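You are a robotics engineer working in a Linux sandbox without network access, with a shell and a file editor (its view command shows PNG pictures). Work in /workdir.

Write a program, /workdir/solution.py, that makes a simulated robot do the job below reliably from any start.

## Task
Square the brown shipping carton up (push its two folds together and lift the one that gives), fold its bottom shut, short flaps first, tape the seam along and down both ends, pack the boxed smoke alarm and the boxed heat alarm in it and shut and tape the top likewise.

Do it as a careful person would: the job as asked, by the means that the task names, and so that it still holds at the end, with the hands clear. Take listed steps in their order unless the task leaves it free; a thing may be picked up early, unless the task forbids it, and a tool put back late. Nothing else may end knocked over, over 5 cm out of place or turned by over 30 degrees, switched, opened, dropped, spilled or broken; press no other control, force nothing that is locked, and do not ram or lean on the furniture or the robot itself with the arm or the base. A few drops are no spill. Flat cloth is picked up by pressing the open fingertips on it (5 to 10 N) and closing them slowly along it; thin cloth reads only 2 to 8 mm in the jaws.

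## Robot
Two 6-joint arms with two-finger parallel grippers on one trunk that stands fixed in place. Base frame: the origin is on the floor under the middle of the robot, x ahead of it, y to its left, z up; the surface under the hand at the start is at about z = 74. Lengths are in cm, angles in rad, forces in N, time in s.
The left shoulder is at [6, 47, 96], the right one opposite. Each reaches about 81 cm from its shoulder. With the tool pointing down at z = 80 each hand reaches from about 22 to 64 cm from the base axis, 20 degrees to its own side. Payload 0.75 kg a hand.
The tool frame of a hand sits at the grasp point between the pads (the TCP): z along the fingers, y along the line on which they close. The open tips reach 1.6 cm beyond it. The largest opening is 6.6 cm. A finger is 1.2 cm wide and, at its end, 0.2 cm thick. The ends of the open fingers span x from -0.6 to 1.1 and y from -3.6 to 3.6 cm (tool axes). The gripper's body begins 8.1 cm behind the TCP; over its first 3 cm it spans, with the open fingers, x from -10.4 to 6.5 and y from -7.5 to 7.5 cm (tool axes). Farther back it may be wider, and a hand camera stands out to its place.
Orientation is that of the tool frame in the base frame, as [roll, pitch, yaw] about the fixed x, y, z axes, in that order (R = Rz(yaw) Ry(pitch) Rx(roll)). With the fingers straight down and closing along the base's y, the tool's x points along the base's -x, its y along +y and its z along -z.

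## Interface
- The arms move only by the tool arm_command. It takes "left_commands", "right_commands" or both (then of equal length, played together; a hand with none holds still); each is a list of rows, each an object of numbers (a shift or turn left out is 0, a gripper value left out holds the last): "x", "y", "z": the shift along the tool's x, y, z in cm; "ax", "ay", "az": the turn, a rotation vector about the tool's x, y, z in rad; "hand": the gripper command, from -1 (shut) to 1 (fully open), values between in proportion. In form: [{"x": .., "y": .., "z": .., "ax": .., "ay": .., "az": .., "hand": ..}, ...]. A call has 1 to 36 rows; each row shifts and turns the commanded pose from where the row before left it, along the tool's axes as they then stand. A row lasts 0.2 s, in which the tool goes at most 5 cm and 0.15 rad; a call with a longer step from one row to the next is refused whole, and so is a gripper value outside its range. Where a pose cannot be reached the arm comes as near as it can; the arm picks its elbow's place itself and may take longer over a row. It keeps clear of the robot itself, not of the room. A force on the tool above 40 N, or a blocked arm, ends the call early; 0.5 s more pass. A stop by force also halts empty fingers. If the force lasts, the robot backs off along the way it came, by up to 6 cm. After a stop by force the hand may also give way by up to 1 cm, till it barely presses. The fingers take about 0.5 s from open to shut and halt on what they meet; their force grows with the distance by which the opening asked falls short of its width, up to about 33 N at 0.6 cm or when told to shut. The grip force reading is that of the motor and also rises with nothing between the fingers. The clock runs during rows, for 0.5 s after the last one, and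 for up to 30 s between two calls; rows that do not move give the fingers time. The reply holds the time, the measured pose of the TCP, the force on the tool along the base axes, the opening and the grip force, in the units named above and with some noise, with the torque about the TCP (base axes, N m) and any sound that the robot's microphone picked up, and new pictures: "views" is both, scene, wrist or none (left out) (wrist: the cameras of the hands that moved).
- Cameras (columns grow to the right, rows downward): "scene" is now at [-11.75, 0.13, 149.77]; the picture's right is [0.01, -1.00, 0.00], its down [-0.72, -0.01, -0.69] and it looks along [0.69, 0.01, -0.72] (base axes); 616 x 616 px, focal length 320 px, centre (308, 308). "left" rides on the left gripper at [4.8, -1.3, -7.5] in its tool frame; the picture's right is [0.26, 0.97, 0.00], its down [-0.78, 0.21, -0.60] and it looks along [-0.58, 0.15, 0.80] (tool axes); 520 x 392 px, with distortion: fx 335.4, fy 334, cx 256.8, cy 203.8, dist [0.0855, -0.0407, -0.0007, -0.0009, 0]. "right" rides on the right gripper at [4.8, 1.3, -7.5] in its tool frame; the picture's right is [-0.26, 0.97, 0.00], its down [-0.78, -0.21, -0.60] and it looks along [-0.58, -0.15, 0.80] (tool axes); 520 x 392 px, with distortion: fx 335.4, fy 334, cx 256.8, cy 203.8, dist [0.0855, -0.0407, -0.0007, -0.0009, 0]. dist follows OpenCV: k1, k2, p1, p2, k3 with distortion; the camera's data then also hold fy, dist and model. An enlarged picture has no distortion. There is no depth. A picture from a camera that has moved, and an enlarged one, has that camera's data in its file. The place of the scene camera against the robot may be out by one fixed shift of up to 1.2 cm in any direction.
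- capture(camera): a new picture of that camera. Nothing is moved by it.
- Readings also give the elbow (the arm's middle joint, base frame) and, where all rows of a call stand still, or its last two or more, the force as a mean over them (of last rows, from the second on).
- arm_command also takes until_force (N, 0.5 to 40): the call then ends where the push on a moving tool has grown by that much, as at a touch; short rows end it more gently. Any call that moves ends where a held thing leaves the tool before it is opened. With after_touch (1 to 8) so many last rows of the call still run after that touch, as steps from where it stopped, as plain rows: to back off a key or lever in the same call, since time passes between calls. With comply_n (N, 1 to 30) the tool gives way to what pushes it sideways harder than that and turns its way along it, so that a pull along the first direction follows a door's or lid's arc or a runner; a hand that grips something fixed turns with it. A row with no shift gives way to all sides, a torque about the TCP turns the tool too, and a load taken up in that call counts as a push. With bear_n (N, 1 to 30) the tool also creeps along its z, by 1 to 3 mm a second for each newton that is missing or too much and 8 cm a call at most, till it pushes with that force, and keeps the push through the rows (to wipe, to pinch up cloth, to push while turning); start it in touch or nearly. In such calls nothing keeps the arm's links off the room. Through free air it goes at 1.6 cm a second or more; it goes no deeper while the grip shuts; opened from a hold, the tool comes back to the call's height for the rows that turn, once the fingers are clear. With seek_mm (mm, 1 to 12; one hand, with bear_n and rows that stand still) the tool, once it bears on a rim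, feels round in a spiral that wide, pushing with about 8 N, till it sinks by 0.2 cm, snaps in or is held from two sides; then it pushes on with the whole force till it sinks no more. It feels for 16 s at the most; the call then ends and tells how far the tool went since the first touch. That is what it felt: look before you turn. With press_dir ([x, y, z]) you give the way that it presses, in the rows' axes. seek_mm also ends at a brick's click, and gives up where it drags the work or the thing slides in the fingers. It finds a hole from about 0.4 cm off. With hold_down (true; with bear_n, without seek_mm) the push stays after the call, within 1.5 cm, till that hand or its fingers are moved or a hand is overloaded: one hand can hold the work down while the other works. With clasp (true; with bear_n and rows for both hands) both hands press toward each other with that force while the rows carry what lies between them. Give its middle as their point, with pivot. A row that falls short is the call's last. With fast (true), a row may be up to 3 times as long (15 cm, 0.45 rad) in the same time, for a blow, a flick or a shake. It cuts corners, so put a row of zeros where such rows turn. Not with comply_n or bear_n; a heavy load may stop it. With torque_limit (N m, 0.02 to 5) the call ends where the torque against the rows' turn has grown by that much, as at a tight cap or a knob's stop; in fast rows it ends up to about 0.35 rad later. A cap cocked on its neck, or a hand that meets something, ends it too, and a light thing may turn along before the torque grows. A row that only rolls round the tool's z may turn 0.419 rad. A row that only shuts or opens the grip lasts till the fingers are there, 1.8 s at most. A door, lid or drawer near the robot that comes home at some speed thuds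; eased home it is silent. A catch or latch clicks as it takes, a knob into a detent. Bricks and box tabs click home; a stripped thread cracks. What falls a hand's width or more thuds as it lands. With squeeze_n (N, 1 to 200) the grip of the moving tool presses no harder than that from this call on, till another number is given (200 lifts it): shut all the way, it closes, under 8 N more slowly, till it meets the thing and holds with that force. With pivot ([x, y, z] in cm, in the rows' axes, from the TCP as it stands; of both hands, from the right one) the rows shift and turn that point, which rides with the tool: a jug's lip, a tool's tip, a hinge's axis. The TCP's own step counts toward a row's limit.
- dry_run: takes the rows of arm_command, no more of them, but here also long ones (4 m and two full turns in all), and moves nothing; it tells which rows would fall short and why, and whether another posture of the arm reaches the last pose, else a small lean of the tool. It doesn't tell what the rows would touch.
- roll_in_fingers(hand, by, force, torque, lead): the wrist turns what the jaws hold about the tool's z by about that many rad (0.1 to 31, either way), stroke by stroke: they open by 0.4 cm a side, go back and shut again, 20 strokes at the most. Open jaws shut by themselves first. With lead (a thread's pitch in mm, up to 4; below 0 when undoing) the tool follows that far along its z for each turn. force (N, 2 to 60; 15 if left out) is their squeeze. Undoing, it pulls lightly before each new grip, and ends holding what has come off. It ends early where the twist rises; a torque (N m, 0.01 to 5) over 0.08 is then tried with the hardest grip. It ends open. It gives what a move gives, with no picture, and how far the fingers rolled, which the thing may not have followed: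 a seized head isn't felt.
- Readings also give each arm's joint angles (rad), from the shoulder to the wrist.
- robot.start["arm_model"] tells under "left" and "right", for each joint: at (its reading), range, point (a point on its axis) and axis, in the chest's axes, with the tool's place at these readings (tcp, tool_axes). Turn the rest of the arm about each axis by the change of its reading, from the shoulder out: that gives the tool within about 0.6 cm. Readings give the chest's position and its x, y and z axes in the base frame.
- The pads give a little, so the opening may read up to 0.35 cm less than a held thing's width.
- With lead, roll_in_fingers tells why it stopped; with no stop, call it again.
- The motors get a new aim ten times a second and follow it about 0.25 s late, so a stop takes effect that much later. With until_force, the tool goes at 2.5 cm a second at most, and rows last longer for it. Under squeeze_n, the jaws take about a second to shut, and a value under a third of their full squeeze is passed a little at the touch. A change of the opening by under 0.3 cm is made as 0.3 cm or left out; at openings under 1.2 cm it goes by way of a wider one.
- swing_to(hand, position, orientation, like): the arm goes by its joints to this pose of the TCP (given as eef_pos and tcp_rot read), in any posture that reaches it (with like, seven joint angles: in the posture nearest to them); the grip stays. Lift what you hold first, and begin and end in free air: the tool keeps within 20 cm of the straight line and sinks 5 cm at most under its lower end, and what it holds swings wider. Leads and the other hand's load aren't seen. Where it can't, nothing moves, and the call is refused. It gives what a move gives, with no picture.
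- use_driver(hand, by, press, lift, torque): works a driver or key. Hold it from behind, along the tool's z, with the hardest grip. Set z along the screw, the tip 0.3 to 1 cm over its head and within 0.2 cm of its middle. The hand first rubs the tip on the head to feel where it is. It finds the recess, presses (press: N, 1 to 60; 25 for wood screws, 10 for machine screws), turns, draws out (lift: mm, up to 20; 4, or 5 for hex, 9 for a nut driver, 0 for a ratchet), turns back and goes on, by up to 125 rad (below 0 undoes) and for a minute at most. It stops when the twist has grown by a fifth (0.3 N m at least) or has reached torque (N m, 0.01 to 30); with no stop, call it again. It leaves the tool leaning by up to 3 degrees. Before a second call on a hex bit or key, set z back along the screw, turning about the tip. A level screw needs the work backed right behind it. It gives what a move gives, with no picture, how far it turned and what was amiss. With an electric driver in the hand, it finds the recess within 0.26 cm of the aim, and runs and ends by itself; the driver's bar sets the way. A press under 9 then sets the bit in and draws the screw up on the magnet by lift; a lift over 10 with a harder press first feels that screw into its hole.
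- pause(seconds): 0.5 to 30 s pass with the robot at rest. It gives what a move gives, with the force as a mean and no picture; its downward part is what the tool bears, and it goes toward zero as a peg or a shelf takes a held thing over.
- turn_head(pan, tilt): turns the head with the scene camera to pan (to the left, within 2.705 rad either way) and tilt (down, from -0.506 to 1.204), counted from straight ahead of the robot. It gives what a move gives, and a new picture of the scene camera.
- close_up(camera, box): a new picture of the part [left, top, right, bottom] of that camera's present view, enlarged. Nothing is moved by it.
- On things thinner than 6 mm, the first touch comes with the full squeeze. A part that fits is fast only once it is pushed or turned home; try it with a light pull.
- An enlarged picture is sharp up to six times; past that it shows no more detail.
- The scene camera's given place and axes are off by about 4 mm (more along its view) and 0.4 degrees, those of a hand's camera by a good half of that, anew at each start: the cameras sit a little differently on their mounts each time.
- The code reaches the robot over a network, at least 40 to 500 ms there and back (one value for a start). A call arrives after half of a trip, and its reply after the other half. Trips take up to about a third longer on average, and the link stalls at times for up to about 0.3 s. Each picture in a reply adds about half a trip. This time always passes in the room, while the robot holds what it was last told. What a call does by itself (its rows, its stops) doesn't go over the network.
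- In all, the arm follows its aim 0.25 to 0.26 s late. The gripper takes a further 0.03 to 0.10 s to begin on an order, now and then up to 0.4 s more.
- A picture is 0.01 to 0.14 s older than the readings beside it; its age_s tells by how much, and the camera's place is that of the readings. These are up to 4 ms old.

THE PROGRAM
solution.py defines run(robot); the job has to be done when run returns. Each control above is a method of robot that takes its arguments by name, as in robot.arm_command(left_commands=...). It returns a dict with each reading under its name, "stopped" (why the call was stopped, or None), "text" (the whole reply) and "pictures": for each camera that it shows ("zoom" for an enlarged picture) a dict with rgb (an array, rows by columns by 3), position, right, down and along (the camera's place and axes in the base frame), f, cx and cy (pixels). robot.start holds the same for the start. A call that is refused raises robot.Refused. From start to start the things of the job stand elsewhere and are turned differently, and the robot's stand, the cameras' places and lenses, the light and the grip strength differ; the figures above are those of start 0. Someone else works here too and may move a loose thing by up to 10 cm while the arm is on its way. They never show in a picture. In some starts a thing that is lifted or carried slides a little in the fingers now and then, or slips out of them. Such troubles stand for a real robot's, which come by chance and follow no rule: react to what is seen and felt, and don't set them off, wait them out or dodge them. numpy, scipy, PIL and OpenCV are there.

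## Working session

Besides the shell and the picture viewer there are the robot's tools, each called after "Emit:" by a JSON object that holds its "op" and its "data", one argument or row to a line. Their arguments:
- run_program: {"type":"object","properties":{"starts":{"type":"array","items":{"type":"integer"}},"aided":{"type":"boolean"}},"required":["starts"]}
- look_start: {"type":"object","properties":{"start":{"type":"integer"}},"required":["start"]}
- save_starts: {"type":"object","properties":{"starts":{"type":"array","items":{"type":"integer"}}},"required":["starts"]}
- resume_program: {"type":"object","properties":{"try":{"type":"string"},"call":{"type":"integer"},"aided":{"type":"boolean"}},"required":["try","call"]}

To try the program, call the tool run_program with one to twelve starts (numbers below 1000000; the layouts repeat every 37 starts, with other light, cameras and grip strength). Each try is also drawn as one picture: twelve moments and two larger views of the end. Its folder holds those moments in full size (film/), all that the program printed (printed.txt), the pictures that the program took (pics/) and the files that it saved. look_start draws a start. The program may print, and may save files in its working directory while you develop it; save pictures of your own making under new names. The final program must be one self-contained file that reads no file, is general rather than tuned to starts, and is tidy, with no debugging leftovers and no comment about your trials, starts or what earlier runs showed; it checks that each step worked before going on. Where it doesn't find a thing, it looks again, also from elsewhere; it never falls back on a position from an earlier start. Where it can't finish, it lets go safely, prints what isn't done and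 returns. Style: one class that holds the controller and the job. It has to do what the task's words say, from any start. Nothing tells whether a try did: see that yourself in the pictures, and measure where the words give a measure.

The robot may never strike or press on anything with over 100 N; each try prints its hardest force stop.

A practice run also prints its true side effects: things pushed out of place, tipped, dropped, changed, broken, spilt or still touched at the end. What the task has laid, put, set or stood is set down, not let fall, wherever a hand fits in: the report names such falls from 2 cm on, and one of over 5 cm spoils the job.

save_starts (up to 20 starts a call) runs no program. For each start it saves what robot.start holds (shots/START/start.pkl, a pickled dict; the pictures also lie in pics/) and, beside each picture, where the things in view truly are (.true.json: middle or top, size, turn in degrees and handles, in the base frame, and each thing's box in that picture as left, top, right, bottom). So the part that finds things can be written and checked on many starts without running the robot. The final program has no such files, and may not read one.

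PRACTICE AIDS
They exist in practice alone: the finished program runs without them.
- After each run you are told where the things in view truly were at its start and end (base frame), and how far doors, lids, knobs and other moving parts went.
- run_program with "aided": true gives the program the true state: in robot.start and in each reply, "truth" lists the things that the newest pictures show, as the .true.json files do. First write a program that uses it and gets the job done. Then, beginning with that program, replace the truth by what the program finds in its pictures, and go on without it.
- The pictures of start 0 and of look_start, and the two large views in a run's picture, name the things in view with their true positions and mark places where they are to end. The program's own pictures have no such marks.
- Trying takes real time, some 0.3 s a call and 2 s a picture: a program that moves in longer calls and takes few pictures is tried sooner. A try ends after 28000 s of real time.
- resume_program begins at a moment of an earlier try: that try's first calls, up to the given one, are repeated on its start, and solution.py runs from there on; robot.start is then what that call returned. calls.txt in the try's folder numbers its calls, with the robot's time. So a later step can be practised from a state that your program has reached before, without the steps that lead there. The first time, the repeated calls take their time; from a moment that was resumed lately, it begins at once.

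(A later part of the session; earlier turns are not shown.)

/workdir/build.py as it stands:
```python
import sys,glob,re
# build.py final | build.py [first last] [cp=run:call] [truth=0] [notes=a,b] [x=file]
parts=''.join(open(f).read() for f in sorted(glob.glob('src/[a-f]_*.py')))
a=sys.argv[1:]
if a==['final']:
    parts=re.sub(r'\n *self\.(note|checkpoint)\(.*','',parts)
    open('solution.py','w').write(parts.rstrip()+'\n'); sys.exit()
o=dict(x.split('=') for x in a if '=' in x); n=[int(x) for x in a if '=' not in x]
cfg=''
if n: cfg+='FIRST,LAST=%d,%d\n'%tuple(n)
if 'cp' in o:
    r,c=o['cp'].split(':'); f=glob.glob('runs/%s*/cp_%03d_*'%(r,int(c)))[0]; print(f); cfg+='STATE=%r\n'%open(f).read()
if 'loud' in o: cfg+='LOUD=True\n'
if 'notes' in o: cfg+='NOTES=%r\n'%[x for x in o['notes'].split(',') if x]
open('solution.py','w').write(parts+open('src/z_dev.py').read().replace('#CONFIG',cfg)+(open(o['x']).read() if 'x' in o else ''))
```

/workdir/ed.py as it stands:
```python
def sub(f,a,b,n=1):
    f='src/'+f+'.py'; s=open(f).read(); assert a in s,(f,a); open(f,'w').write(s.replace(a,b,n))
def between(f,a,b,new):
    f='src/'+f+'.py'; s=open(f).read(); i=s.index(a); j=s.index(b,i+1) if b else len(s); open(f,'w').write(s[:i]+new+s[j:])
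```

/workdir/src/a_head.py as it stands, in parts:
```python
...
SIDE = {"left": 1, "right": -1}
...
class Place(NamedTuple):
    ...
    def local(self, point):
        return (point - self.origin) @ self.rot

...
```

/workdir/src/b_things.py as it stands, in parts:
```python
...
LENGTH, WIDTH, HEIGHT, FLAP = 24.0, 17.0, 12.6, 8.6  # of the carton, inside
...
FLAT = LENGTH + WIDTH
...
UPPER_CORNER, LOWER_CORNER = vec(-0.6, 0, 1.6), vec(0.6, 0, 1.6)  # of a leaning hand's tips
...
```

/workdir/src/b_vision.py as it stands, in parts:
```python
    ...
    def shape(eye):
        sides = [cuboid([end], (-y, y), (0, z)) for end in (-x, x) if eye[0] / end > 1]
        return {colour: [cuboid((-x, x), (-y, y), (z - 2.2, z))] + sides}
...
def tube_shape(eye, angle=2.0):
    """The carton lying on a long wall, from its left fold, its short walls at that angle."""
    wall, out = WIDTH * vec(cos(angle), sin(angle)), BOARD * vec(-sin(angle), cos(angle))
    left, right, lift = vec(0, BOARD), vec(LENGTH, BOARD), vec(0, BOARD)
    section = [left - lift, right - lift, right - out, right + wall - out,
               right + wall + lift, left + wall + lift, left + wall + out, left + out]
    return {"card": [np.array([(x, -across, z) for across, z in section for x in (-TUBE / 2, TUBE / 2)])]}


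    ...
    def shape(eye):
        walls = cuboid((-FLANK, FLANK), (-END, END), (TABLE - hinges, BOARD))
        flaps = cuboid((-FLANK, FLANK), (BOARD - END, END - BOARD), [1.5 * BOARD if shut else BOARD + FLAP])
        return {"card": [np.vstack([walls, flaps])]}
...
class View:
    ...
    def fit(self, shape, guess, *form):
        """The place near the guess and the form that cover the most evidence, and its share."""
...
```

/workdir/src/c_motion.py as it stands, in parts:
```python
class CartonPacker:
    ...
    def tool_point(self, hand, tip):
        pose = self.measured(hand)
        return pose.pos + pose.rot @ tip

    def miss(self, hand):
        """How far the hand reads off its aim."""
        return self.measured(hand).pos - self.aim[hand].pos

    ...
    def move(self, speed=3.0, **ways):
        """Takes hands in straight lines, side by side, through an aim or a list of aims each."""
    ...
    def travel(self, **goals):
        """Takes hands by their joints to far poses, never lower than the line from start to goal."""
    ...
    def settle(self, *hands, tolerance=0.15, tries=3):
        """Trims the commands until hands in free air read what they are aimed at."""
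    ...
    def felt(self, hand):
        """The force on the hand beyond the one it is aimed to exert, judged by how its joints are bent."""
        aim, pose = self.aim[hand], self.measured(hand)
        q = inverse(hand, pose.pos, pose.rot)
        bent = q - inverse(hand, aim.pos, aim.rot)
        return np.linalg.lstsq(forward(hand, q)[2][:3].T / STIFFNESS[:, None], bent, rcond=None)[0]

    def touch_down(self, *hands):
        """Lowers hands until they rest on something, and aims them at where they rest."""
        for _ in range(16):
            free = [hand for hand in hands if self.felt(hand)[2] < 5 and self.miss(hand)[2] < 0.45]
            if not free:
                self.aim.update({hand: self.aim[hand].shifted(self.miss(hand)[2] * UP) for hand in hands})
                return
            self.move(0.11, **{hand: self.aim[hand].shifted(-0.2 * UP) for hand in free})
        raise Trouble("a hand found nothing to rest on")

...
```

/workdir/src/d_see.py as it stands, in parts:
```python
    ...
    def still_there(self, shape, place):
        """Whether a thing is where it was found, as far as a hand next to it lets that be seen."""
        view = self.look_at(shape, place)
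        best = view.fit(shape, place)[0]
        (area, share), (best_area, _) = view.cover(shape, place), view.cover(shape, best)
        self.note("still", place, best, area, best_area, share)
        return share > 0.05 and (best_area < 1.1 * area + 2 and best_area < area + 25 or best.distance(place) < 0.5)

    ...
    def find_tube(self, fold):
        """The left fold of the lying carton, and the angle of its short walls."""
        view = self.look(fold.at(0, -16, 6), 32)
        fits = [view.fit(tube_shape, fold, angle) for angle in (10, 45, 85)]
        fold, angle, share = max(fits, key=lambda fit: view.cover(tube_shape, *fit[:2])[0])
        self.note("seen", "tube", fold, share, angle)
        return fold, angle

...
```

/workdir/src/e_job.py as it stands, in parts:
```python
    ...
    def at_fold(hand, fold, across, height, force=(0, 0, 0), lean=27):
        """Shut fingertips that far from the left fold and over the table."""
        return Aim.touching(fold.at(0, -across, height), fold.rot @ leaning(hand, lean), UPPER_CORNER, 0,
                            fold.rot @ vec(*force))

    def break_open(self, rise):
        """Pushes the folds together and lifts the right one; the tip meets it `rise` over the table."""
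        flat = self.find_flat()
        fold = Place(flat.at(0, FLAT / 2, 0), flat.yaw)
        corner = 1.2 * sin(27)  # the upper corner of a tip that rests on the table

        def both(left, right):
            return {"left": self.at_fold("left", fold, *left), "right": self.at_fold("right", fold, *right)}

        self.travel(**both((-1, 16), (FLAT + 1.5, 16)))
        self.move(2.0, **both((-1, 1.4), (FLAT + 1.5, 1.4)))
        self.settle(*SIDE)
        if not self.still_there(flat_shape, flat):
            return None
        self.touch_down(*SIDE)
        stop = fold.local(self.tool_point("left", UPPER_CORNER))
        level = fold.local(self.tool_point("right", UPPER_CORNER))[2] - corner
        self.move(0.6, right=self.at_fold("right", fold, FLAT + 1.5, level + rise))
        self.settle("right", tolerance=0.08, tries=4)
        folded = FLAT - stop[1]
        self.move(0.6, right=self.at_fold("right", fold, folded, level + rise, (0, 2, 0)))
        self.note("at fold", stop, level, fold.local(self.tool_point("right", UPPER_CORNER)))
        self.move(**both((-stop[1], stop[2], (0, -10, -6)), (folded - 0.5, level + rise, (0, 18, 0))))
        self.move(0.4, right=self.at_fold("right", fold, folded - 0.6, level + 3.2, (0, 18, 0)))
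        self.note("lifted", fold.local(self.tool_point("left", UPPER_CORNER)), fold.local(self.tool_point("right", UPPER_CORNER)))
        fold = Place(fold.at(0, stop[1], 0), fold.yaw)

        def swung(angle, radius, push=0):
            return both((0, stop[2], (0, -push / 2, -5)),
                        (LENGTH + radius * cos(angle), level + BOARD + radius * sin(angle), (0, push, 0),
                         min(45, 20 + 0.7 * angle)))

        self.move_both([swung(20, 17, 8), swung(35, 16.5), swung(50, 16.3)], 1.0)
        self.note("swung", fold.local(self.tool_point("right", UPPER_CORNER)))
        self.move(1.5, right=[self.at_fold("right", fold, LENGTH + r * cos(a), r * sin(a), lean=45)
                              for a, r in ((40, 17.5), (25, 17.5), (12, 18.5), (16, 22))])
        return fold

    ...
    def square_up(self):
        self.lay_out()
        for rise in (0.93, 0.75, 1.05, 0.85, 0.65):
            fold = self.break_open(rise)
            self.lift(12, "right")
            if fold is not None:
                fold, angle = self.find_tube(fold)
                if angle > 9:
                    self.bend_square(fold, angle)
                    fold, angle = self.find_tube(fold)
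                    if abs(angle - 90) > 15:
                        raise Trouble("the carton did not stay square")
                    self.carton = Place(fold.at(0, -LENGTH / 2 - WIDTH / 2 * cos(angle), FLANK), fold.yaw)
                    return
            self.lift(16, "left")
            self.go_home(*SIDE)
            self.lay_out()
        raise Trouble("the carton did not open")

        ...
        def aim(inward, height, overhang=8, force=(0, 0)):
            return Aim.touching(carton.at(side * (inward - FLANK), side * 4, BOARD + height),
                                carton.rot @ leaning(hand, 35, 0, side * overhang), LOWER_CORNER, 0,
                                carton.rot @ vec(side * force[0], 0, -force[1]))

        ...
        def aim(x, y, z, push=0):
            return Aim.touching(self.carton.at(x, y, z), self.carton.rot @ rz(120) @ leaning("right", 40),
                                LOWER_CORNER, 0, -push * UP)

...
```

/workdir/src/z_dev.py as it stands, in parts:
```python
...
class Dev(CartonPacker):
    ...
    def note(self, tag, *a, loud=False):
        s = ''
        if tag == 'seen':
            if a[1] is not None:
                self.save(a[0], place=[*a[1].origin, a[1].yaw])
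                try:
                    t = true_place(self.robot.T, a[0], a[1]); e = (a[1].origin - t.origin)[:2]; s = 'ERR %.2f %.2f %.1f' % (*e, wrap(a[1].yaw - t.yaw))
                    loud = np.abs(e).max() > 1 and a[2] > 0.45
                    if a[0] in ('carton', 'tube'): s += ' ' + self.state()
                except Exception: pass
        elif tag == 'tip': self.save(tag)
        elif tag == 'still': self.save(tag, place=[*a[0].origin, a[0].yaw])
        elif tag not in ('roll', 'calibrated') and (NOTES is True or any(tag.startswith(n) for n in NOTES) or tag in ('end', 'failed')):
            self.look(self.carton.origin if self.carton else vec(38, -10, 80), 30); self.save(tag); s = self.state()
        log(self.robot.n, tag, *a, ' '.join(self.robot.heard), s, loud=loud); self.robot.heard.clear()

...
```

View /workdir/m.png

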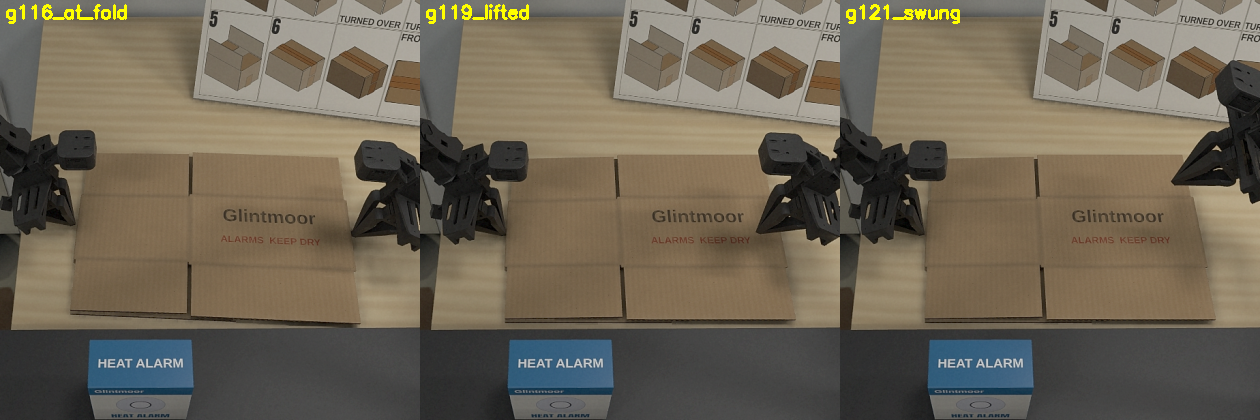

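```bash
cd /workdir; sed -n 30,56p runs/067_start5/calls.txt | cut -c1-200; python3 - <<'E'
import cv2,numpy as np,glob
ims=[]
for f in ('g116_at_fold','g119_lifted'):
    im=cv2.imread('runs/067_start5/'+f+'.png'); print(im.shape); h=im.shape[0]; c=im[int(.38*h):int(.68*h),int(.68*h):int(.98*h)]; ims.append(cv2.resize((255*(c/255.)**.6).astype(np.uint8),(560,560),interpolation=cv2.INTER_CUBIC))
cv2.imwrite('m.png',np.hstack(ims))
E
```

```text
30 55.7 s arm_command
31 56.9 s arm_command
32 58.0 s arm_command
33 59.0 s arm_command
34 59.4 s close_up
35 61.7 s arm_command
36 63.3 s arm_command
37 65.4 s arm_command
38 73.1 s arm_command
39 74.5 s arm_command
40 75.6 s arm_command
41 76.7 s arm_command
42 78.1 s arm_command
43 79.8 s arm_command
44 81.5 s arm_command
45 87.7 s arm_command
46 88.1 s capture
47 88.7 s close_up
48 89.3 s capture
49 89.9 s close_up
50 98.2 s arm_command
51 99.3 s arm_command
52 100.4 s arm_command
53 101.4 s arm_command
54 101.8 s close_up
55 104.1 s arm_command
56 105.7 s arm_command
(616, 616, 3)
(616, 616, 3)
```

View /workdir/m.png

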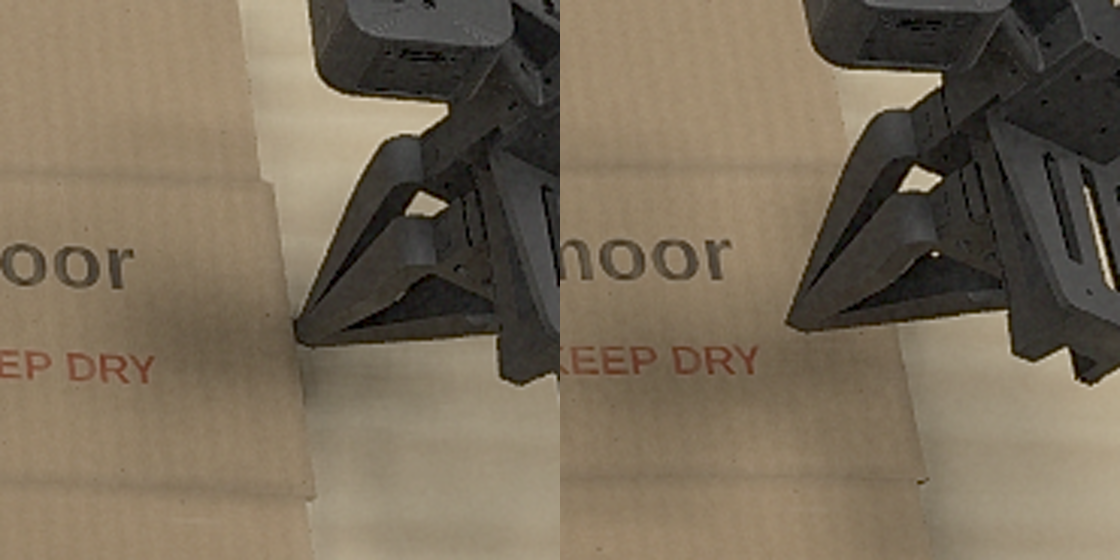

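```bash
cd /workdir; python3 - <<'E'
from ed import *
sub('c_motion','''            if not free:
''','''            self.note("q touch", *[np.r_[self.aim[hand].pos[2], self.miss(hand), self.felt(hand)[2], self.reply[hand + "_force"][2]] for hand in hands])
            if not free:
''')
sub('z_dev',"elif tag not in ('roll', 'calibrated') and","elif tag not in ('roll', 'calibrated') and not tag.startswith('q ') and")
sub('e_job','''        self.move(0.4, right=self.at_fold("right", fold, folded - 0.6''','''        self.note("pushed", fold.local(self.tool_point("left", UPPER_CORNER)), fold.local(self.tool_point("right", UPPER_CORNER)))
        self.move(0.4, right=self.at_fold("right", fold, folded - 0.6''')
sub('e_job','''        folded = FLAT - stop[1]
''','''        self.note("q settled", fold.local(self.tool_point("right", UPPER_CORNER)))
        folded = FLAT - stop[1]
''')
sub('b_vision','''    wall, out = WIDTH''','''    angle = np.clip(angle, 0, 135)
    wall, out = WIDTH''')
sub('d_see','''        self.note("seen", "tube", fold, share, angle)
        return fold, angle''','''        self.note("seen", "tube", fold, share, angle)
        return fold, np.clip(angle, 0, 135)''')
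sub('d_see','''        fits = [view.fit(tube_shape, fold, angle) for angle in (10, 45, 85)]''','''        fits = [view.fit(tube_shape, fold, angle) for angle in (10, 40, 80)]''')
E
python3 build.py 2 3 cp=066_start5:67
```

```text
runs/066_start5/cp_067_2_squaring_the_carton_up.b64
```

Emit:
{"op": "resume_program", "data": {
  "try": "066_start5",
  "call": 67,
  "aided": true
}}

```text
start 5: the program ran to its end; ended at 473 s after 225 calls; force stops 0; side effects: sh smoke is still touched; sh heat is still touched; picture: runs/068_start5/film.png
truly, at the start (base frame, cm): brown shipping carton middle [34.3, -24.0, 74.2], turned -62.0 degrees; boxed smoke alarm middle [30.8, 4.6, 79.2], turned 70.0 degrees; brown shipping carton inside top [29.3, -26.7, 82.8], turned -62.0 degrees; boxed heat alarm middle [48.6, 4.4, 79.2], turned 162.0 degrees; brown shipping carton back wall middle [42.3, -39.0, 75.2], turned to 178.0 degrees (shut 90.0, open 0.0); brown shipping carton back bottom flap middle [32.9, -44.0, 75.2], turned to 0.0 degrees (shut 90.0, open 0.0); brown shipping carton back top flap middle [51.7, -34.1, 75.2], turned to -0.0 degrees (shut 90.0, open 0.0); brown shipping carton left top flap middle [41.7, -16.1, 74.9], turned to 0.0 degrees (shut 90.0, open 0.0); red tape gun middle [42.4, -63.8, 76.9], turned 5.0 degrees; brown shipping carton left wall middle [32.7, -20.9, 74.9], turned to 2.0 degrees (shut 90.0, open 0.0); brown shipping carton front bottom flap middle [24.9, -29.0, 74.2], turned to 0.0 degrees (shut 90.0, open 0.0); brown shipping carton front top flap middle [43.7, -19.0, 74.2], turned to 0.0 degrees (shut 90.0, open 0.0); brown shipping carton left bottom flap middle [23.6, -25.7, 74.9], turned to 0.0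 degrees (shut 90.0, open 0.0); carton leaflet middle [72.3, -32.0, 87.3], turned -100.0 degrees
truly, at the end (base frame, cm): brown shipping carton middle [37.6, -3.6, 74.2], turned -92.0 degrees; boxed smoke alarm middle [-2.1, 0.2, 88.5], turned -91.0 degrees; brown shipping carton inside top [31.9, -3.4, 82.8], turned -92.0 degrees; boxed heat alarm middle [9.0, -0.1, 88.5], turned -90.0 degrees; brown shipping carton right wall middle [36.8, -24.1, 74.5], turned to 2.0 degrees (shut 90.0, open 0.0); brown shipping carton back bottom flap middle [26.3, -20.2, 75.2], turned to 0.1 degrees (shut 90.0, open 0.0); brown shipping carton back wall middle [37.0, -20.5, 75.2], turned to 178.0 degrees (shut 90.0, open 0.0); brown shipping carton right top flap middle [47.1, -24.4, 74.5], turned to 0.0 degrees (shut 90.0, open 0.0); red tape gun middle [42.4, -63.8, 76.9], turned 5.0 degrees
truly, parts that move: brown shipping carton back wall turns from 90 (shut) to 0 (open) degrees: 178 at the start, 136.1 to 178 on the way, 178 at the end; brown shipping carton back bottom flap turns from 90 (shut) to 0 (open) degrees: 0 at the start, 0 to 0.1 on the way, 0.1 at the end; brown shipping carton back top flap turns from 90 (shut) to 0 (open) degrees: -0 at the start, -0.1 to -0 on the way, -0 at the end; brown shipping carton left top flap turns from 90 (shut) to 0 (open) degrees: 0 at the start, 0 to 0 on the way, -0 at the end; brown shipping carton left wall turns from 90 (shut) to 0 (open) degrees: 2 at the start, 2 to 43.9 on the way, 2 at the end; brown shipping carton front bottom flap turns from 90 (shut) to 0 (open) degrees: 0 at the start, 0 to 0.2 on the way, 0.1 at the end; brown shipping carton front top flap turns from 90 (shut) to 0 (open) degrees: 0 at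 the start, 0 to 0.5 on the way, 0.3 at the end; brown shipping carton left bottom flap turns from 90 (shut) to 0 (open) degrees: 0 at the start, 0 to 0 on the way, 0 at the end
FAILED Trouble('the carton did not open') ['square_up:928']
292 failed  |  wall - B - - - 0 T - - - -
```

```bash
cd /workdir; cut -c1-200 runs/068_start5/log.txt
```

```text
== 67 t=127 2 squaring the carton up
69 seen tape gun (42.7 -63.2 74.0|6) 0.93  
71 seen flat carton (38.4 -31.0 74.0|28) 0.89  ERR 0.09 0.48 0.5
74 still (38.4 -31.0 74.0|28) (38.4 -31.0 74.0|28) 774.36 774.36 0.72  
75 q touch [77.49 -0.17  0.06 -0.06 -0.7   4.1 ]  
76 q touch [77.29 -0.2   0.03 -0.05  0.41  5.3 ]  
77 q touch [77.09 -0.18  0.03  0.11  4.92  9.9 ]  
78 q touch [76.89 -0.17  0.03  0.28  9.48 16.2 ]  
83 seen flat carton (38.7 -15.3 74.0|21) 0.89  ERR 0.14 0.62 0.3
86 still (38.7 -15.3 74.0|21) (39.0 -15.2 74.0|20) 697.22 700.29 0.65  
87 q touch [77.49 -0.26 -0.07 -0.29 -3.18  4.2 ] [77.49 -0.29  0.05 -0.23 -1.56  5.  ]  
88 q touch [77.29 -0.22 -0.07 -0.16 -1.39  5.6 ] [77.29 -0.29  0.02 -0.1   2.    8.  ]  
89 q touch [77.09 -0.23 -0.16  0.07  0.48  6.9 ] [77.09 -0.22  0.01  0.06  4.81 10.4 ]  
90 q touch [76.89 -0.25 -0.25  0.25  1.92  9.2 ] [76.89 -0.01  0.06  0.17  3.59 10.4 ]  
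91 q touch [76.69 -0.23 -0.28  0.4   3.96 11.3 ] [76.69  0.01  0.06  0.37  7.65 16.1 ]  
92 q touch [76.49 -0.13 -0.44  0.63  4.47 12.8 ] [76.69  0.04  0.06  0.37  7.33 16.8 ]  
97 seen flat carton (38.5 -12.0 74.0|-1) 0.93  ERR 0.04 0.53 0.9
99 seen flat carton (38.8 -12.0 74.0|-2) 0.93  ERR 0.28 0.50 0.1
105 still (38.8 -12.0 74.0|-2) (38.8 -12.0 74.0|-2) 992.41 992.41 0.93  
105 q touch [76.55 -0.14 -0.01 -0.17 -2.25  3.5 ] [76.55  0.    0.08  0.01  0.21 -6.6 ]  
106 q touch [76.35 -0.19  0.06 -0.22 -1.41  4.5 ] [76.35  0.05  0.16  0.01 -0.78  4.3 ]  
107 q touch [76.15 -0.31  0.13 -0.31 -1.47  4.7 ] [76.15  0.01  0.13  0.07  2.8   4.6 ]  
108 q touch [75.95 -0.3   0.12 -0.14  1.91  9.2 ] [75.95  0.03  0.1  -0.   -0.22  5.1 ]  
109 q touch [75.75 -0.21  0.09  0.03  4.48 11.9 ] [75.75  0.06  0.13  0.12  3.2  12.  ]  
110 q touch [75.55 -0.16  0.05  0.22  7.04 11.8 ] [75.55  0.07  0.12  0.31  9.85 21.1 ]  
112 q settled [  0.03 -42.54   1.14]  
114 at fold [-0.16  1.04  0.62] 0.17 [ -0.14 -39.73   1.22]  |  wall 2 B 0 0 0 0 T 0 - 0 -0
116 pushed [-0.1   0.95  0.64] [ -0.1  -39.23   1.24]  |  wall 2 B 0 0 0 0 T 0 - 0 -0
118 lifted [-1.84 -0.98  0.68] [ -1.43 -36.48   3.71]  |  wall 2 B 0 - 0 0 T 0 - 0 -0
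120 swung [ -0.16 -34.46  13.1 ]  |  wall 2 B 0 - 0 0 T 0 - 0 -0
123 seen tube (37.8 7.9 74.0|2) 0.95 -5.93  ERR 0.36 0.41 0.1 |  wall 2 B 0 - 0 0 T 0 - 0 -0
127 seen tape gun (42.7 -63.2 74.0|6) 0.93  ERR 0.28 0.62 0.8
129 seen flat carton (38.5 -12.5 74.0|2) 0.93  ERR 0.29 0.46 -0.2
131 seen flat carton (38.5 -12.5 74.0|2) 0.93  ERR 0.28 0.49 -0.2
137 still (38.5 -12.5 74.0|2) (38.5 -12.5 74.0|2) 989.79 990.06 0.93  
137 q touch [76.55  0.04 -0.02  0.04 -0.11 -6.  ] [76.55  0.15  0.05 -0.01 -2.01  4.4 ]  
138 q touch [76.35  0.05 -0.13  0.09 -1.14  4.3 ] [76.35  0.19  0.07 -0.03 -2.75  4.7 ]  
139 q touch [76.15  0.01 -0.09  0.08 -0.11  3.5 ] [76.15  0.22  0.09  0.06 -0.02  5.8 ]  
140 q touch [75.95 -0.09 -0.01  0.01  0.82  4.1 ] [75.95  0.21  0.09  0.04 -0.65  4.7 ]  
141 q touch [75.75 -0.09 -0.06  0.1   1.76  4.  ] [75.75  0.24  0.11  0.13  1.22  8.6 ]  
142 q touch [75.55 -0.04 -0.06  0.24  4.72  8.6 ] [75.55  0.27  0.1   0.32  7.29 15.2 ]  
143 q touch [75.35  0.07 -0.17  0.42  6.44  9.  ] [75.55  0.27  0.1   0.31  6.97 16.1 ]  
146 q settled [ -0.05 -42.48   0.96]  
148 at fold [0.06 0.82 0.63] 0.17 [  0.15 -40.01   1.19]  |  wall 2 B 0 - 0 0 T 0 - 0 -0
150 pushed [0.3  0.93 0.66] [  0.19 -39.29   1.28]  |  wall 2 B 0 - 0 0 T 0 - 0 -0
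152 lifted [-1.54 -0.77  0.67] [ -1.21 -36.37   3.75]  |  wall 2 B 0 - 0 0 T 0 - 0 -0
154 swung [ -0.04 -34.5   13.06]  |  wall 2 B 0 - 0 0 T 0 - 0 -0
157 seen tube (36.9 7.5 74.0|4) 0.95 -1.51  ERR 0.34 0.44 0.3 |  wall 2 B 0 - 0 0 T 0 - 0 -0
161 seen tape gun (42.7 -63.2 74.0|6) 0.93  ERR 0.29 0.62 0.7
163 seen flat carton (38.3 -12.8 74.0|4) 0.93  ERR 0.29 0.55 0.0
165 seen flat carton (38.2 -12.8 74.0|4) 0.93  ERR 0.27 0.55 0.1
170 still (38.2 -12.8 74.0|4) (38.2 -12.8 74.0|4) 993.05 993.20 0.93  
170 q touch [76.55  0.05 -0.06  0.03 -0.81 -7.4 ] [76.55 -0.08  0.12  0.04  2.15 -8.2 ]  
171 q touch [76.35  0.04  0.08 -0.08 -1.22  3.9 ] [76.35 -0.23  0.13 -0.08 -0.2   4.  ]  
172 q touch [76.15  0.01  0.15 -0.02  2.33  3.  ] [76.15 -0.26  0.11 -0.02  2.63  4.5 ]  
173 q touch [75.95  0.14  0.07  0.08  1.49  2.4 ] [75.95 -0.32  0.12 -0.05  2.57  4.5 ]  
174 q touch [75.75  0.09  0.14  0.09  3.64  5.  ] [75.75 -0.15  0.21  0.14  6.    5.7 ]  
175 q touch [75.55  0.1   0.14  0.27  7.84  7.5 ] [75.75 -0.13  0.21  0.13  5.15  5.9 ]  
179 q settled [  0.05 -42.52   1.24]  
181 at fold [0.11 1.13 0.67] 0.20 [ -0.1  -39.57   1.18]  |  wall 2 B 0 - 0 0 T 0 - 0 -0
183 pushed [0.24 1.15 0.68] [  0.01 -39.07   1.26]  |  wall 2 B 0 - 0 0 T 0 - 0 -0
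185 lifted [-1.6  -0.14  0.75] [ -1.07 -35.97   3.68]  |  wall 2 B 0 - 0 0 T 0 - 0 -0
187 swung [  0.17 -34.45  13.04]  |  wall 2 B 0 - 0 0 T 0 - 0 -0
190 seen tube (35.9 7.7 74.0|6) 0.94 0.12  ERR 0.32 0.37 0.1 |  wall 2 B 0 - 0 0 T 0 - 0 -0
194 seen tape gun (42.7 -63.2 74.0|7) 0.93  ERR 0.27 0.60 1.5
196 seen flat carton (37.8 -12.6 74.0|7) 0.93  ERR 0.01 0.50 0.9
199 still (37.8 -12.6 74.0|7) (38.0 -12.5 74.0|6) 738.48 740.86 0.69  
200 q touch [77.49 -0.29 -0.03 -0.44 -3.83  5.5 ] [77.49 -0.16  0.04 -0.2  -3.71  4.  ]  
201 q touch [77.29 -0.22 -0.16 -0.2  -2.42  7.1 ] [77.29 -0.14  0.04 -0.11 -1.64  9.3 ]  
202 q touch [77.09 -0.12 -0.26  0.05 -0.11 10.3 ] [77.09 -0.06  0.04  0.02  1.18 13.5 ]  
203 q touch [76.89 -0.08 -0.32  0.23  1.35 10.2 ] [76.89 -0.01  0.03  0.19  5.81 16.4 ]  
204 q touch [76.69  0.05 -0.45  0.41  0.41 11.4 ] [76.89  0.03  0.04  0.16  4.36 14.7 ]  
205 q touch [76.49  0.09 -0.5   0.6   2.83 13.3 ] [76.69  0.06  0.04  0.34  9.19 17.9 ]  
210 seen flat carton (38.5 -11.8 74.0|-1) 0.93  ERR 0.26 0.49 -0.0
212 seen flat carton (38.5 -11.8 74.0|-1) 0.93  ERR 0.27 0.48 -0.1
218 still (38.5 -11.8 74.0|-1) (38.4 -11.8 74.0|-1) 992.41 992.84 0.93  
218 q touch [76.55  0.03 -0.14  0.06 -1.36 -4.3 ] [76.55 -0.09 -0.08  0.06  3.42 -8.  ]  
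219 q touch [76.35 -0.27  0.05 -0.38 -4.81  2.5 ] [76.35 -0.19 -0.03 -0.01  2.82  3.8 ]  
220 q touch [76.15 -0.35  0.07 -0.36 -2.87  4.7 ] [76.15 -0.24 -0.08 -0.01  3.52  5.1 ]  
221 q touch [75.95 -0.35  0.07 -0.16  1.31  6.7 ] [75.95 -0.32 -0.1  -0.01  4.87  4.8 ]  
222 q touch [75.75 -0.31  0.05  0.02  4.89 13.  ] [75.75 -0.3  -0.1   0.1   9.5  10.6 ]  
223 q touch [75.55 -0.25  0.02  0.21  8.17 15.4 ] [75.75 -0.29 -0.1   0.11  9.42 10.3 ]  
228 q settled [ -0.05 -42.58   0.9 ]  
230 at fold [-0.27  1.02  0.61] 0.16 [ -0.02 -39.69   0.99]  |  wall 2 B 0 - 0 0 T 0 - 0 -0
232 pushed [-0.03  1.03  0.66] [ -0.12 -39.13   1.01]  |  wall 2 B 0 0 0 0 T 0 - 0 -0
234 lifted [0.15 1.16 0.66] [ -0.13 -38.76   3.45]  |  wall 10 B 0 0 0 0 T 0 - 0 -0
236 swung [  0.25 -35.2   12.91]  |  wall 44 B 0 0 0 0 T 0 - 0 -0
239 seen tube (39.2 10.2 74.0|-2) 0.93 7.60  ERR 0.32 0.41 -0.0 |  wall 9 B 0 0 0 0 T 0 - 0 -0
243 seen tape gun (42.7 -63.2 74.0|6) 0.93  ERR 0.28 0.61 0.7
245 seen flat carton (39.1 -10.5 74.0|-1) 0.96  ERR 0.87 0.21 1.3
247 seen flat carton (39.1 -10.5 74.0|-1) 0.96  ERR 0.91 0.23 1.2
252 still (39.1 -10.5 74.0|-1) (39.1 -10.4 74.0|-1) 1022.46 1022.57 0.96  
252 q touch [76.55  0.02 -0.    0.04  0.18 -7.7 ] [76.55 -0.05 -0.08 -0.05 -1.21 -9.  ]  
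253 q touch [76.35 -0.16  0.04  0.01  2.25  4.3 ] [76.35 -0.12  0.02  0.08  3.28  5.2 ]  
254 q touch [76.15 -0.15  0.05 -0.06  0.44  4.3 ] [76.15 -0.2   0.03 -0.06  0.48  4.4 ]  
255 q touch [75.95 -0.08  0.08 -0.09 -0.83  4.  ] [75.95 -0.27  0.03  0.02  4.37  4.6 ]  
256 q touch [75.75 -0.08  0.1   0.03  1.89  7.7 ] [75.75 -0.25  0.02  0.12  7.55  8.4 ]  
257 q touch [75.55 -0.05  0.08  0.23  5.76 12.7 ] [75.75 -0.24  0.01  0.11  7.13  7.7 ]  
260 q settled [  0.04 -42.51   0.8 ]  
262 at fold [-0.04  1.08  0.63] 0.16 [ -0.02 -39.79   0.77]  |  wall 9 B 0 0 0 0 T 0 - 0 -0
264 pushed [-0.11  0.83  0.65] [ -0.17 -38.87   0.9 ]  |  wall 10 B 0 0 0 0 T 0 - 0 -0
266 lifted [-0.11  0.83  0.65] [ -0.17 -38.24   3.66]  |  wall 20 B 0 0 0 0 T 0 - 0 -0
268 swung [  0.4  -35.11  12.92]  |  wall 36 B 0 0 0 0 T 0 - 0 -0
271 seen tube (39.2 11.6 74.0|-2) 0.94 7.85  ERR 0.26 0.47 0.5 |  wall 10 B 0 -0 0 0 T 0 - 0 -0
275 seen tape gun (42.7 -63.2 74.0|6) 0.93  ERR 0.28 0.61 0.9
277 seen flat carton (39.1 -9.1 74.0|-0) 0.96  ERR 0.94 0.26 1.5
280 still (39.1 -9.1 74.0|-0) (39.1 -8.9 74.0|-0) 745.49 747.46 0.70  
281 q touch [77.49 -0.24 -0.08 -0.43 -4.98  3.7 ] [77.49 -0.11  0.1  -0.19 -5.06  4.4 ]  
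282 q touch [77.29 -0.22 -0.09 -0.28 -2.9   5.8 ] [77.29 -0.1   0.07 -0.09 -1.66  8.  ]  
283 q touch [77.09 -0.13 -0.15 -0.1  -1.19  9.4 ] [77.09 -0.08  0.07  0.1   3.54 10.6 ]  
284 q touch [76.89  0.01 -0.33  0.17 -0.6  11.3 ] [76.89  0.02  0.12  0.23  4.41 15.8 ]  
285 q touch [76.69  0.09 -0.41  0.35 -0.28 11.6 ] [76.69  0.05  0.12  0.39  8.69 16.3 ]  
286 q touch [76.49  0.12 -0.41  0.51  1.97 13.7 ] [76.69  0.07  0.11  0.41  8.72 17.  ]  
291 seen flat carton (37.2 -11.6 74.0|-2) 0.93  ERR -0.08 0.54 0.3
FAILED Trouble('the carton did not open') ['square_up:928']
292 failed  |  wall - B - - - 0 T - - - -
```

```bash
cd /workdir
python3 - <<'E'
from ed import *
between('e_job','        self.travel(**both((-1, 16)','        self.note("lifted"','''        def tip(hand):
            return fold.local(self.tool_point(hand, UPPER_CORNER))

        self.travel(**both((-0.8, 16), (FLAT + 2, 16)))
        self.move(2.0, **both((-0.8, 1.3), (FLAT + 2, 1.3)))
        self.settle(*SIDE)
        if not self.still_there(flat_shape, flat):
            return None
        self.touch_down(*SIDE)
        stop, level = tip("left"), tip("right")[2] - corner
        height = level + rise
        for _ in range(4):
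            self.move(0.6, right=[self.at_fold("right", fold, FLAT + gap, height) for gap in (2.5, 0.6)])
            error = tip("right")[2] - level - rise
            self.note("q approach", error)
            if abs(error) < 0.08:
                break
            height -= 0.8 * error
        folded = FLAT - stop[1]
        self.move(0.6, right=self.at_fold("right", fold, folded, height, (0, 2, 0)))
        self.move(**both((-stop[1], stop[2], (0, -10, -6)), (folded - 0.5, height, (0, 18, 0))))
        self.note("q pushed", stop, level, tip("left"), tip("right"))
        self.move(0.4, right=self.at_fold("right", fold, folded - 0.6, level + 3.2, (0, 18, 0)))
''')
sub('e_job','swung(50, 16.3)], 1.0)','swung(50, 16.3), swung(60, 16.3)], 1.0)')
sub('e_job','((40, 17.5), (25, 17.5), (12, 18.5), (16, 22))','((48, 17.5), (35, 17.5), (22, 17.8), (14, 19), (18, 22))')
sub('e_job','(0.93, 0.75, 1.05, 0.85, 0.65)','(0.78, 0.68, 0.86, 0.6, 0.78)')
sub('e_job','if angle > 9:','if angle > 6:')
sub('c_motion','''            self.note("q touch", *[np.r_[self.aim[hand].pos[2], self.miss(hand), self.felt(hand)[2], self.reply[hand + "_force"][2]] for hand in hands])
''','')
E
python3 build.py 2 5 cp=066_start5:67
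```

```text
runs/066_start5/cp_067_2_squaring_the_carton_up.b64
```

Emit:
{"op": "resume_program", "data": {
  "try": "066_start5",
  "call": 67,
  "aided": true
}}

```text
start 5: the program ran to its end; ended at 261 s after 69 calls; force stops 0; side effects: sh smoke is still touched; sh heat is still touched; picture: runs/069_start5/film.png
truly, at the start (base frame, cm): brown shipping carton middle [34.3, -24.0, 74.2], turned -62.0 degrees; boxed smoke alarm middle [30.8, 4.6, 79.2], turned 70.0 degrees; brown shipping carton inside top [29.3, -26.7, 82.8], turned -62.0 degrees; boxed heat alarm middle [48.6, 4.4, 79.2], turned 162.0 degrees; brown shipping carton back wall middle [42.3, -39.0, 75.2], turned to 178.0 degrees (shut 90.0, open 0.0); brown shipping carton back bottom flap middle [32.9, -44.0, 75.2], turned to 0.0 degrees (shut 90.0, open 0.0); brown shipping carton back top flap middle [51.7, -34.1, 75.2], turned to -0.0 degrees (shut 90.0, open 0.0); brown shipping carton left top flap middle [41.7, -16.1, 74.9], turned to 0.0 degrees (shut 90.0, open 0.0); red tape gun middle [42.4, -63.8, 76.9], turned 5.0 degrees; brown shipping carton left wall middle [32.7, -20.9, 74.9], turned to 2.0 degrees (shut 90.0, open 0.0); brown shipping carton front bottom flap middle [24.9, -29.0, 74.2], turned to 0.0 degrees (shut 90.0, open 0.0); brown shipping carton front top flap middle [43.7, -19.0, 74.2], turned to 0.0 degrees (shut 90.0, open 0.0); brown shipping carton left bottom flap middle [23.6, -25.7, 74.9], turned to 0.0 degrees (shut 90.0, open 0.0); carton leaflet middle [72.3, -32.0, 87.3], turned -100.0 degrees
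truly, at the end (base frame, cm): brown shipping carton middle [36.1, 15.6, 74.2], turned -86.0 degrees; boxed smoke alarm middle [-2.1, 0.2, 88.5], turned -91.0 degrees; brown shipping carton inside top [30.4, 15.2, 82.8], turned -86.0 degrees; boxed heat alarm middle [9.0, -0.1, 88.5], turned -90.0 degrees; brown shipping carton left wall middle [35.7, 20.0, 78.2], turned to 25.5 degrees (shut 90.0, open 0.0); brown shipping carton left bottom flap middle [25.5, 19.2, 78.2], turned to 0.1 degrees (shut 90.0, open 0.0); brown shipping carton left top flap middle [46.0, 20.8, 78.2], turned to 0.4 degrees (shut 90.0, open 0.0); red tape gun middle [42.4, -63.8, 76.9], turned 5.0 degrees
truly, parts that move: brown shipping carton back wall turns from 90 (shut) to 0 (open) degrees: 178 at the start, 89.8 to 178 on the way, 154.5 at the end; brown shipping carton back bottom flap turns from 90 (shut) to 0 (open) degrees: 0 at the start, 0 to 0 on the way, -0 at the end; brown shipping carton back top flap turns from 90 (shut) to 0 (open) degrees: -0 at the start, -0.1 to -0 on the way, -0.1 at the end; brown shipping carton left top flap turns from 90 (shut) to 0 (open) degrees: 0 at the start, 0 to 0.4 on the way, 0.4 at the end; brown shipping carton left wall turns from 90 (shut) to 0 (open) degrees: 2 at the start, 2 to 90.2 on the way, 25.5 at the end; brown shipping carton front bottom flap turns from 90 (shut) to 0 (open) degrees: 0 at the start, 0 to 0.7 on the way, 0.3 at the end; brown shipping carton front top flap turns from 90 (shut) to 0 (open) degrees: 0 at the start, 0 to 0.8 on the way, 0.3 at the end; brown shipping carton left bottom flap turns from 90 (shut) to 0 (open) degrees: 0 at the start, 0 to 0.1 on the way, 0.1 at the end
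  TEXT 127 stopped in row 5 (right hand): the held thing left the tool; the commanded pose is now the measured one
  HEARD 130 heard: thud
135 seen tube (47.6 7.2 74.0|-85) 0.90 72.14 thud ERR 12.36 -20.37 -88.6 |  wall 26 B 0 - - - T 0 - - -
FAILED Trouble('the carton did not stay square') ['square_up:927']
136 failed  |  wall 26 B 0 - - - T 0 - - -
```

```bash
cd /workdir; cut -c1-170 runs/069_start5/log.txt | tail -n +8
```

```text
99 seen flat carton (38.6 -11.9 74.0|-1) 0.93  ERR 0.21 0.57 -0.1
104 still (38.6 -11.9 74.0|-1) (38.6 -12.0 74.0|-1) 992.57 992.58 0.93  
111 q approach -0.10  
112 q approach 0.18  
113 q approach -0.01  
115 q pushed [0.19 0.49 0.63] 0.18 [0.21 0.46 0.65] [ -0.08 -39.68   1.03]  
117 lifted [0.45 0.63 0.65] [ -0.11 -39.27   3.57]  |  wall 11 B 0 -0 0 0 T 0 - 0 -0
119 swung [  0.37 -32.81  14.7 ]  |  wall 54 B 0 -0 0 0 T 0 0 0 -0
122 seen tube (39.5 9.8 74.0|-1) 0.93 10.42  ERR 0.30 0.47 0.5 |  wall 13 B 0 -0 0 0 T 0 - 0 -0
  TEXT 127 stopped in row 5 (right hand): the held thing left the tool; the commanded pose is now the measured one
  HEARD 130 heard: thud
135 seen tube (47.6 7.2 74.0|-85) 0.90 72.14 thud ERR 12.36 -20.37 -88.6 |  wall 26 B 0 - - - T 0 - - -
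FAILED Trouble('the carton did not stay square') ['square_up:927']
136 failed  |  wall 26 B 0 - - - T 0 - - -
```

View /workdir/runs/069_start5/film.png

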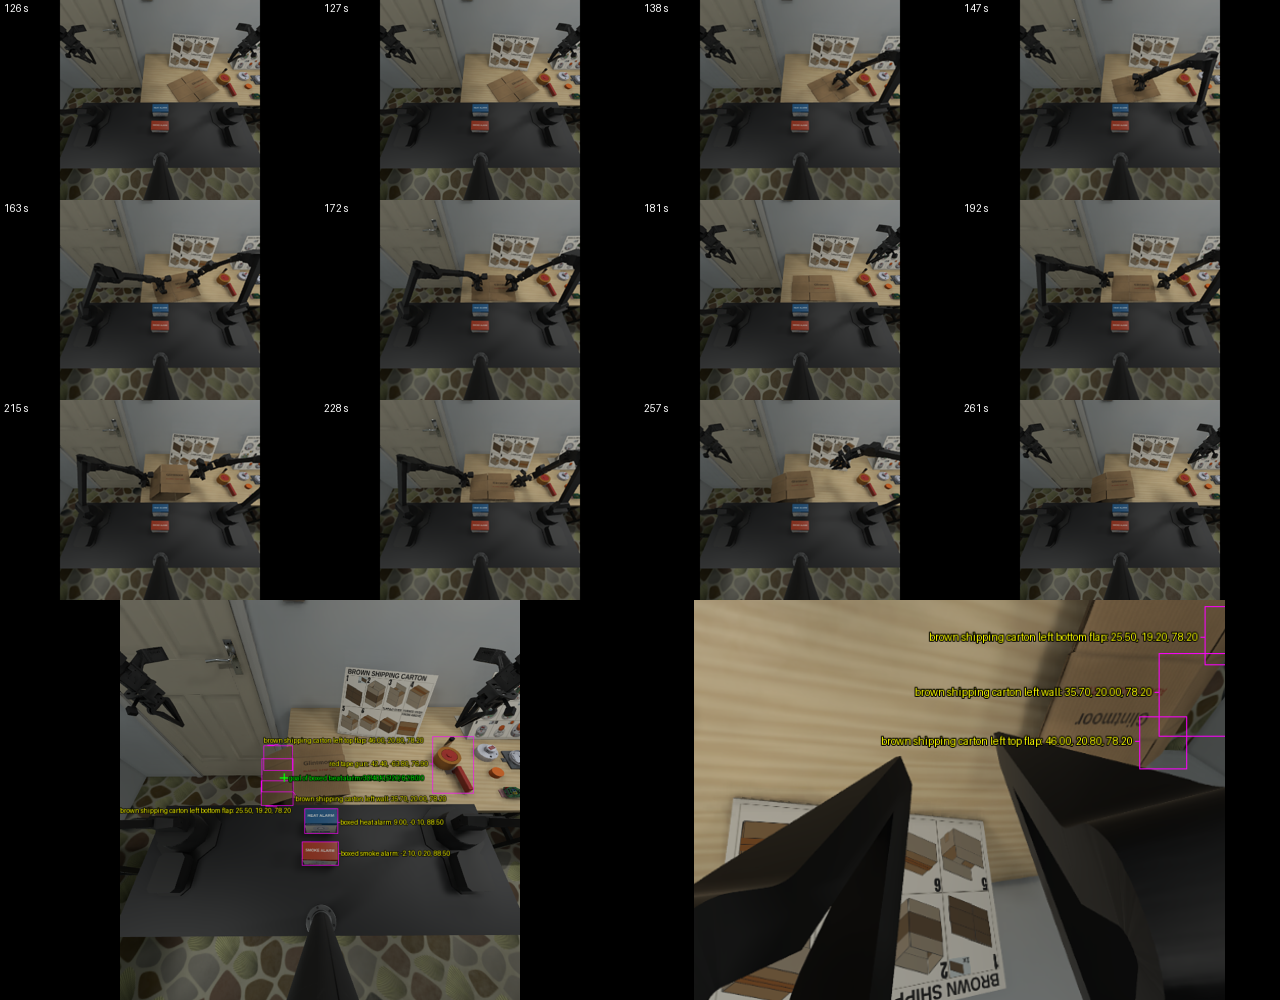

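```bash
cd /workdir; sed -n 120,136p runs/069_start5/calls.txt | tr '\n' ';'; ls runs/069_start5/film; grep -h "tube\|swung" runs/05[1-8]*/printed.txt | cut -c1-150 | head -20; cat e8.py | tail -50
```

```text
120 218.9 s arm_command;121 221.3 s arm_command;122 221.6 s close_up;123 225.2 s arm_command;124 228.1 s arm_command;125 231.7 s arm_command;126 233.7 s arm_command;127 236.2 s arm_command;128 237.2 s arm_command;129 240.3 s arm_command;130 243.1 s arm_command;131 247.4 s arm_command;132 251.3 s pause;133 256.9 s arm_command;134 259.2 s arm_command;135 259.5 s close_up;136 260.2 s close_up;00_126s.png
01_127s.png
02_138s.png
03_147s.png
04_163s.png
05_172s.png
06_181s.png
07_192s.png
08_215s.png
09_228s.png
10_257s.png
11_261s.png
90 swung [  0.39 -35.16  13.05]  | in [32.9, -2, 83] -92.0 wall 46.4 B[0, -0, 0.1, 0] T[0, -, 0.1, 0]
   tube Place(origin=array([39.02,  9.49, 74.  ]), yaw=-2.0) 12.5
86 swung [  0.46 -35.21  13.18]  | in [32.6, -2.1, 83] -91.0 wall 46.9 B[0, -0, 0.1, 0] T[0, -, 0.1, 0]
   tube Place(origin=array([38.41,  9.7 , 74.  ]), yaw=-1.0) 13.1
   tube Place(origin=array([39.51,  8.2 , 74.  ]), yaw=-1.0) 79.7
    b=Bot(robot)
    c0=np.array([42.2,-13.6,74]); M=Rz(-95+90); O=c0+12*M[:,1]
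    def W(u,z,x=0): return O+M@[x,-u,z]
    def loc(p): q=M.T@(p-O); return np.array([q[0],-q[1],q[2]])
    b.swing('left',[36,25,105],DOWN)
    C=np.array([-0.6,0,1.6])
    def Lp(u,z,F=(0,0,0),t=27): R=M@Rx(-t)@Rz(-90)@DOWN; return load('left',W(u,z)-R@C,R,M@np.array(F,float))+(-1,)
    def Rp(u,z,F=(0,0,0),t=27): R=M@Rx(t)@Rz(90)@DOWN; return load('right',W(u,z)-R@C,R,M@np.array(F,float))+(-1,)
    def tip(h):
        p,R=b.pose(h); return loc(p+R@C)
    def rep(k):
        b.look('g%s'%k,W(15,8),28); T=b.truth; c=T.get('brown shipping carton',{})
        print(k,tip('left'),tip('right'),b.last['right_force'],[T[n]['now'] for n in('left wall','right wall') if n in T][:1],c.get('centre'),c.get('tilt'))
    b.go(left=Lp(-.5,16),right=Rp(42,16))
    b.go(left=Lp(-.5,2),right=Rp(42,2))
    b.go(left=Lp(-.5,.5,(0,0,-6)),n=3)
    ul=tip('left')[1]
    b.go(right=Rp(42,.75),speed=0.6)
    b.go(right=(b.cmd['right'][0]+2*M[:,1],None),speed=0.7); rep('00')
    b.go(left=Lp(ul,.5,(0,-8,-6)),right=Rp(39.3,.9,(0,18,0)),n=5); rep('01')
    b.go(right=Rp(39.3,3.2,(0,18,0)),n=6); rep('02')
    uc=tip('left')[1]+24
    for k,th in enumerate((20,35,50)):
        t=np.radians(th); r=17 if th<30 else 16
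        b.go(left=Lp(ul,.5,(0,0,-5),27),right=Rp(uc+r*np.cos(t),r*np.sin(t)+.3,(0,8 if th<30 else 0,0),min(45,20+th*0.7)),speed=1); rep('1%d'%k)
    uc=tip('left')[1]+24
    b.go(right=[Rp(uc+17.5*np.cos(t),17.5*np.sin(t),t=45) for t in np.radians([40,25,10])]+[Rp(uc+22,6,t=45),Rp(uc+24,14,t=45)],speed=1.5); rep('20')
    th0=b.truth['left wall']['now']
    w=2.8
    def S(th,press=0.,back=0.):
        t=np.radians(th); tl=np.radians(min(45,90-th/2))
        A=np.array([uc,.35])+17*np.array([np.cos(t),np.sin(t)])
        z=np.array([-np.sin(tl),-np.cos(tl)]); y=np.array([-np.cos(tl),np.sin(tl)]); n=np.array([np.sin(t),-np.cos(t)])
        r1=([0,1],A[1]+.35-y[1]*w/2)
        r2=(y,y@(A+.35*n)+w/2) if np.degrees(tl)<90-th else (n,n@A+.35+n@y*w/2)
        m=np.linalg.solve([r1[0],r2[0]],[r1[1],r2[1]])-z*(1.6+back)-press*np.array([np.cos(t),np.sin(t)])
        R=M@Rx(np.degrees(tl))@DOWN
        return W(m[0],m[1]),R,w/3.3-1
    b.go(right=S(th0,0,7)); b.go(right=S(th0,0,0),speed=1); rep('21')
    b.go(right=[S(th,0.0) for th in np.linspace(th0,65,8)[1:]],speed=1.5); rep('22')
    b.go(left=Lp(ul,.5,(0,0,-4),44)); rep('23')
    b.go(right=[S(th,0.2) for th in (75,85,92)],speed=1.5); rep('24')
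    b.go(left=Lp(ul-3,2,t=44)); b.go(left=Lp(ul-8,25,t=44)); b.go(left=([30,40,108],None));rep('25')
    for k,(a0,a1) in enumerate(((92,105),(105,120),(120,145))):
        b.go(right=[S(th,.3) for th in np.linspace(a0,a1,4)[1:]],speed=1.5); rep('3%d'%k)
    robot.pause(seconds=5)
    for k,(a0,a1) in enumerate(((145,120),(120,100),(100,80))):
        b.go(right=[S(th,.0) for th in np.linspace(a0,a1,4)[1:]],speed=1.5); rep('4%d'%k)
    b.go(right=S(70,0,10)); rep('50')
    robot.pause(seconds=20); rep('51')
```

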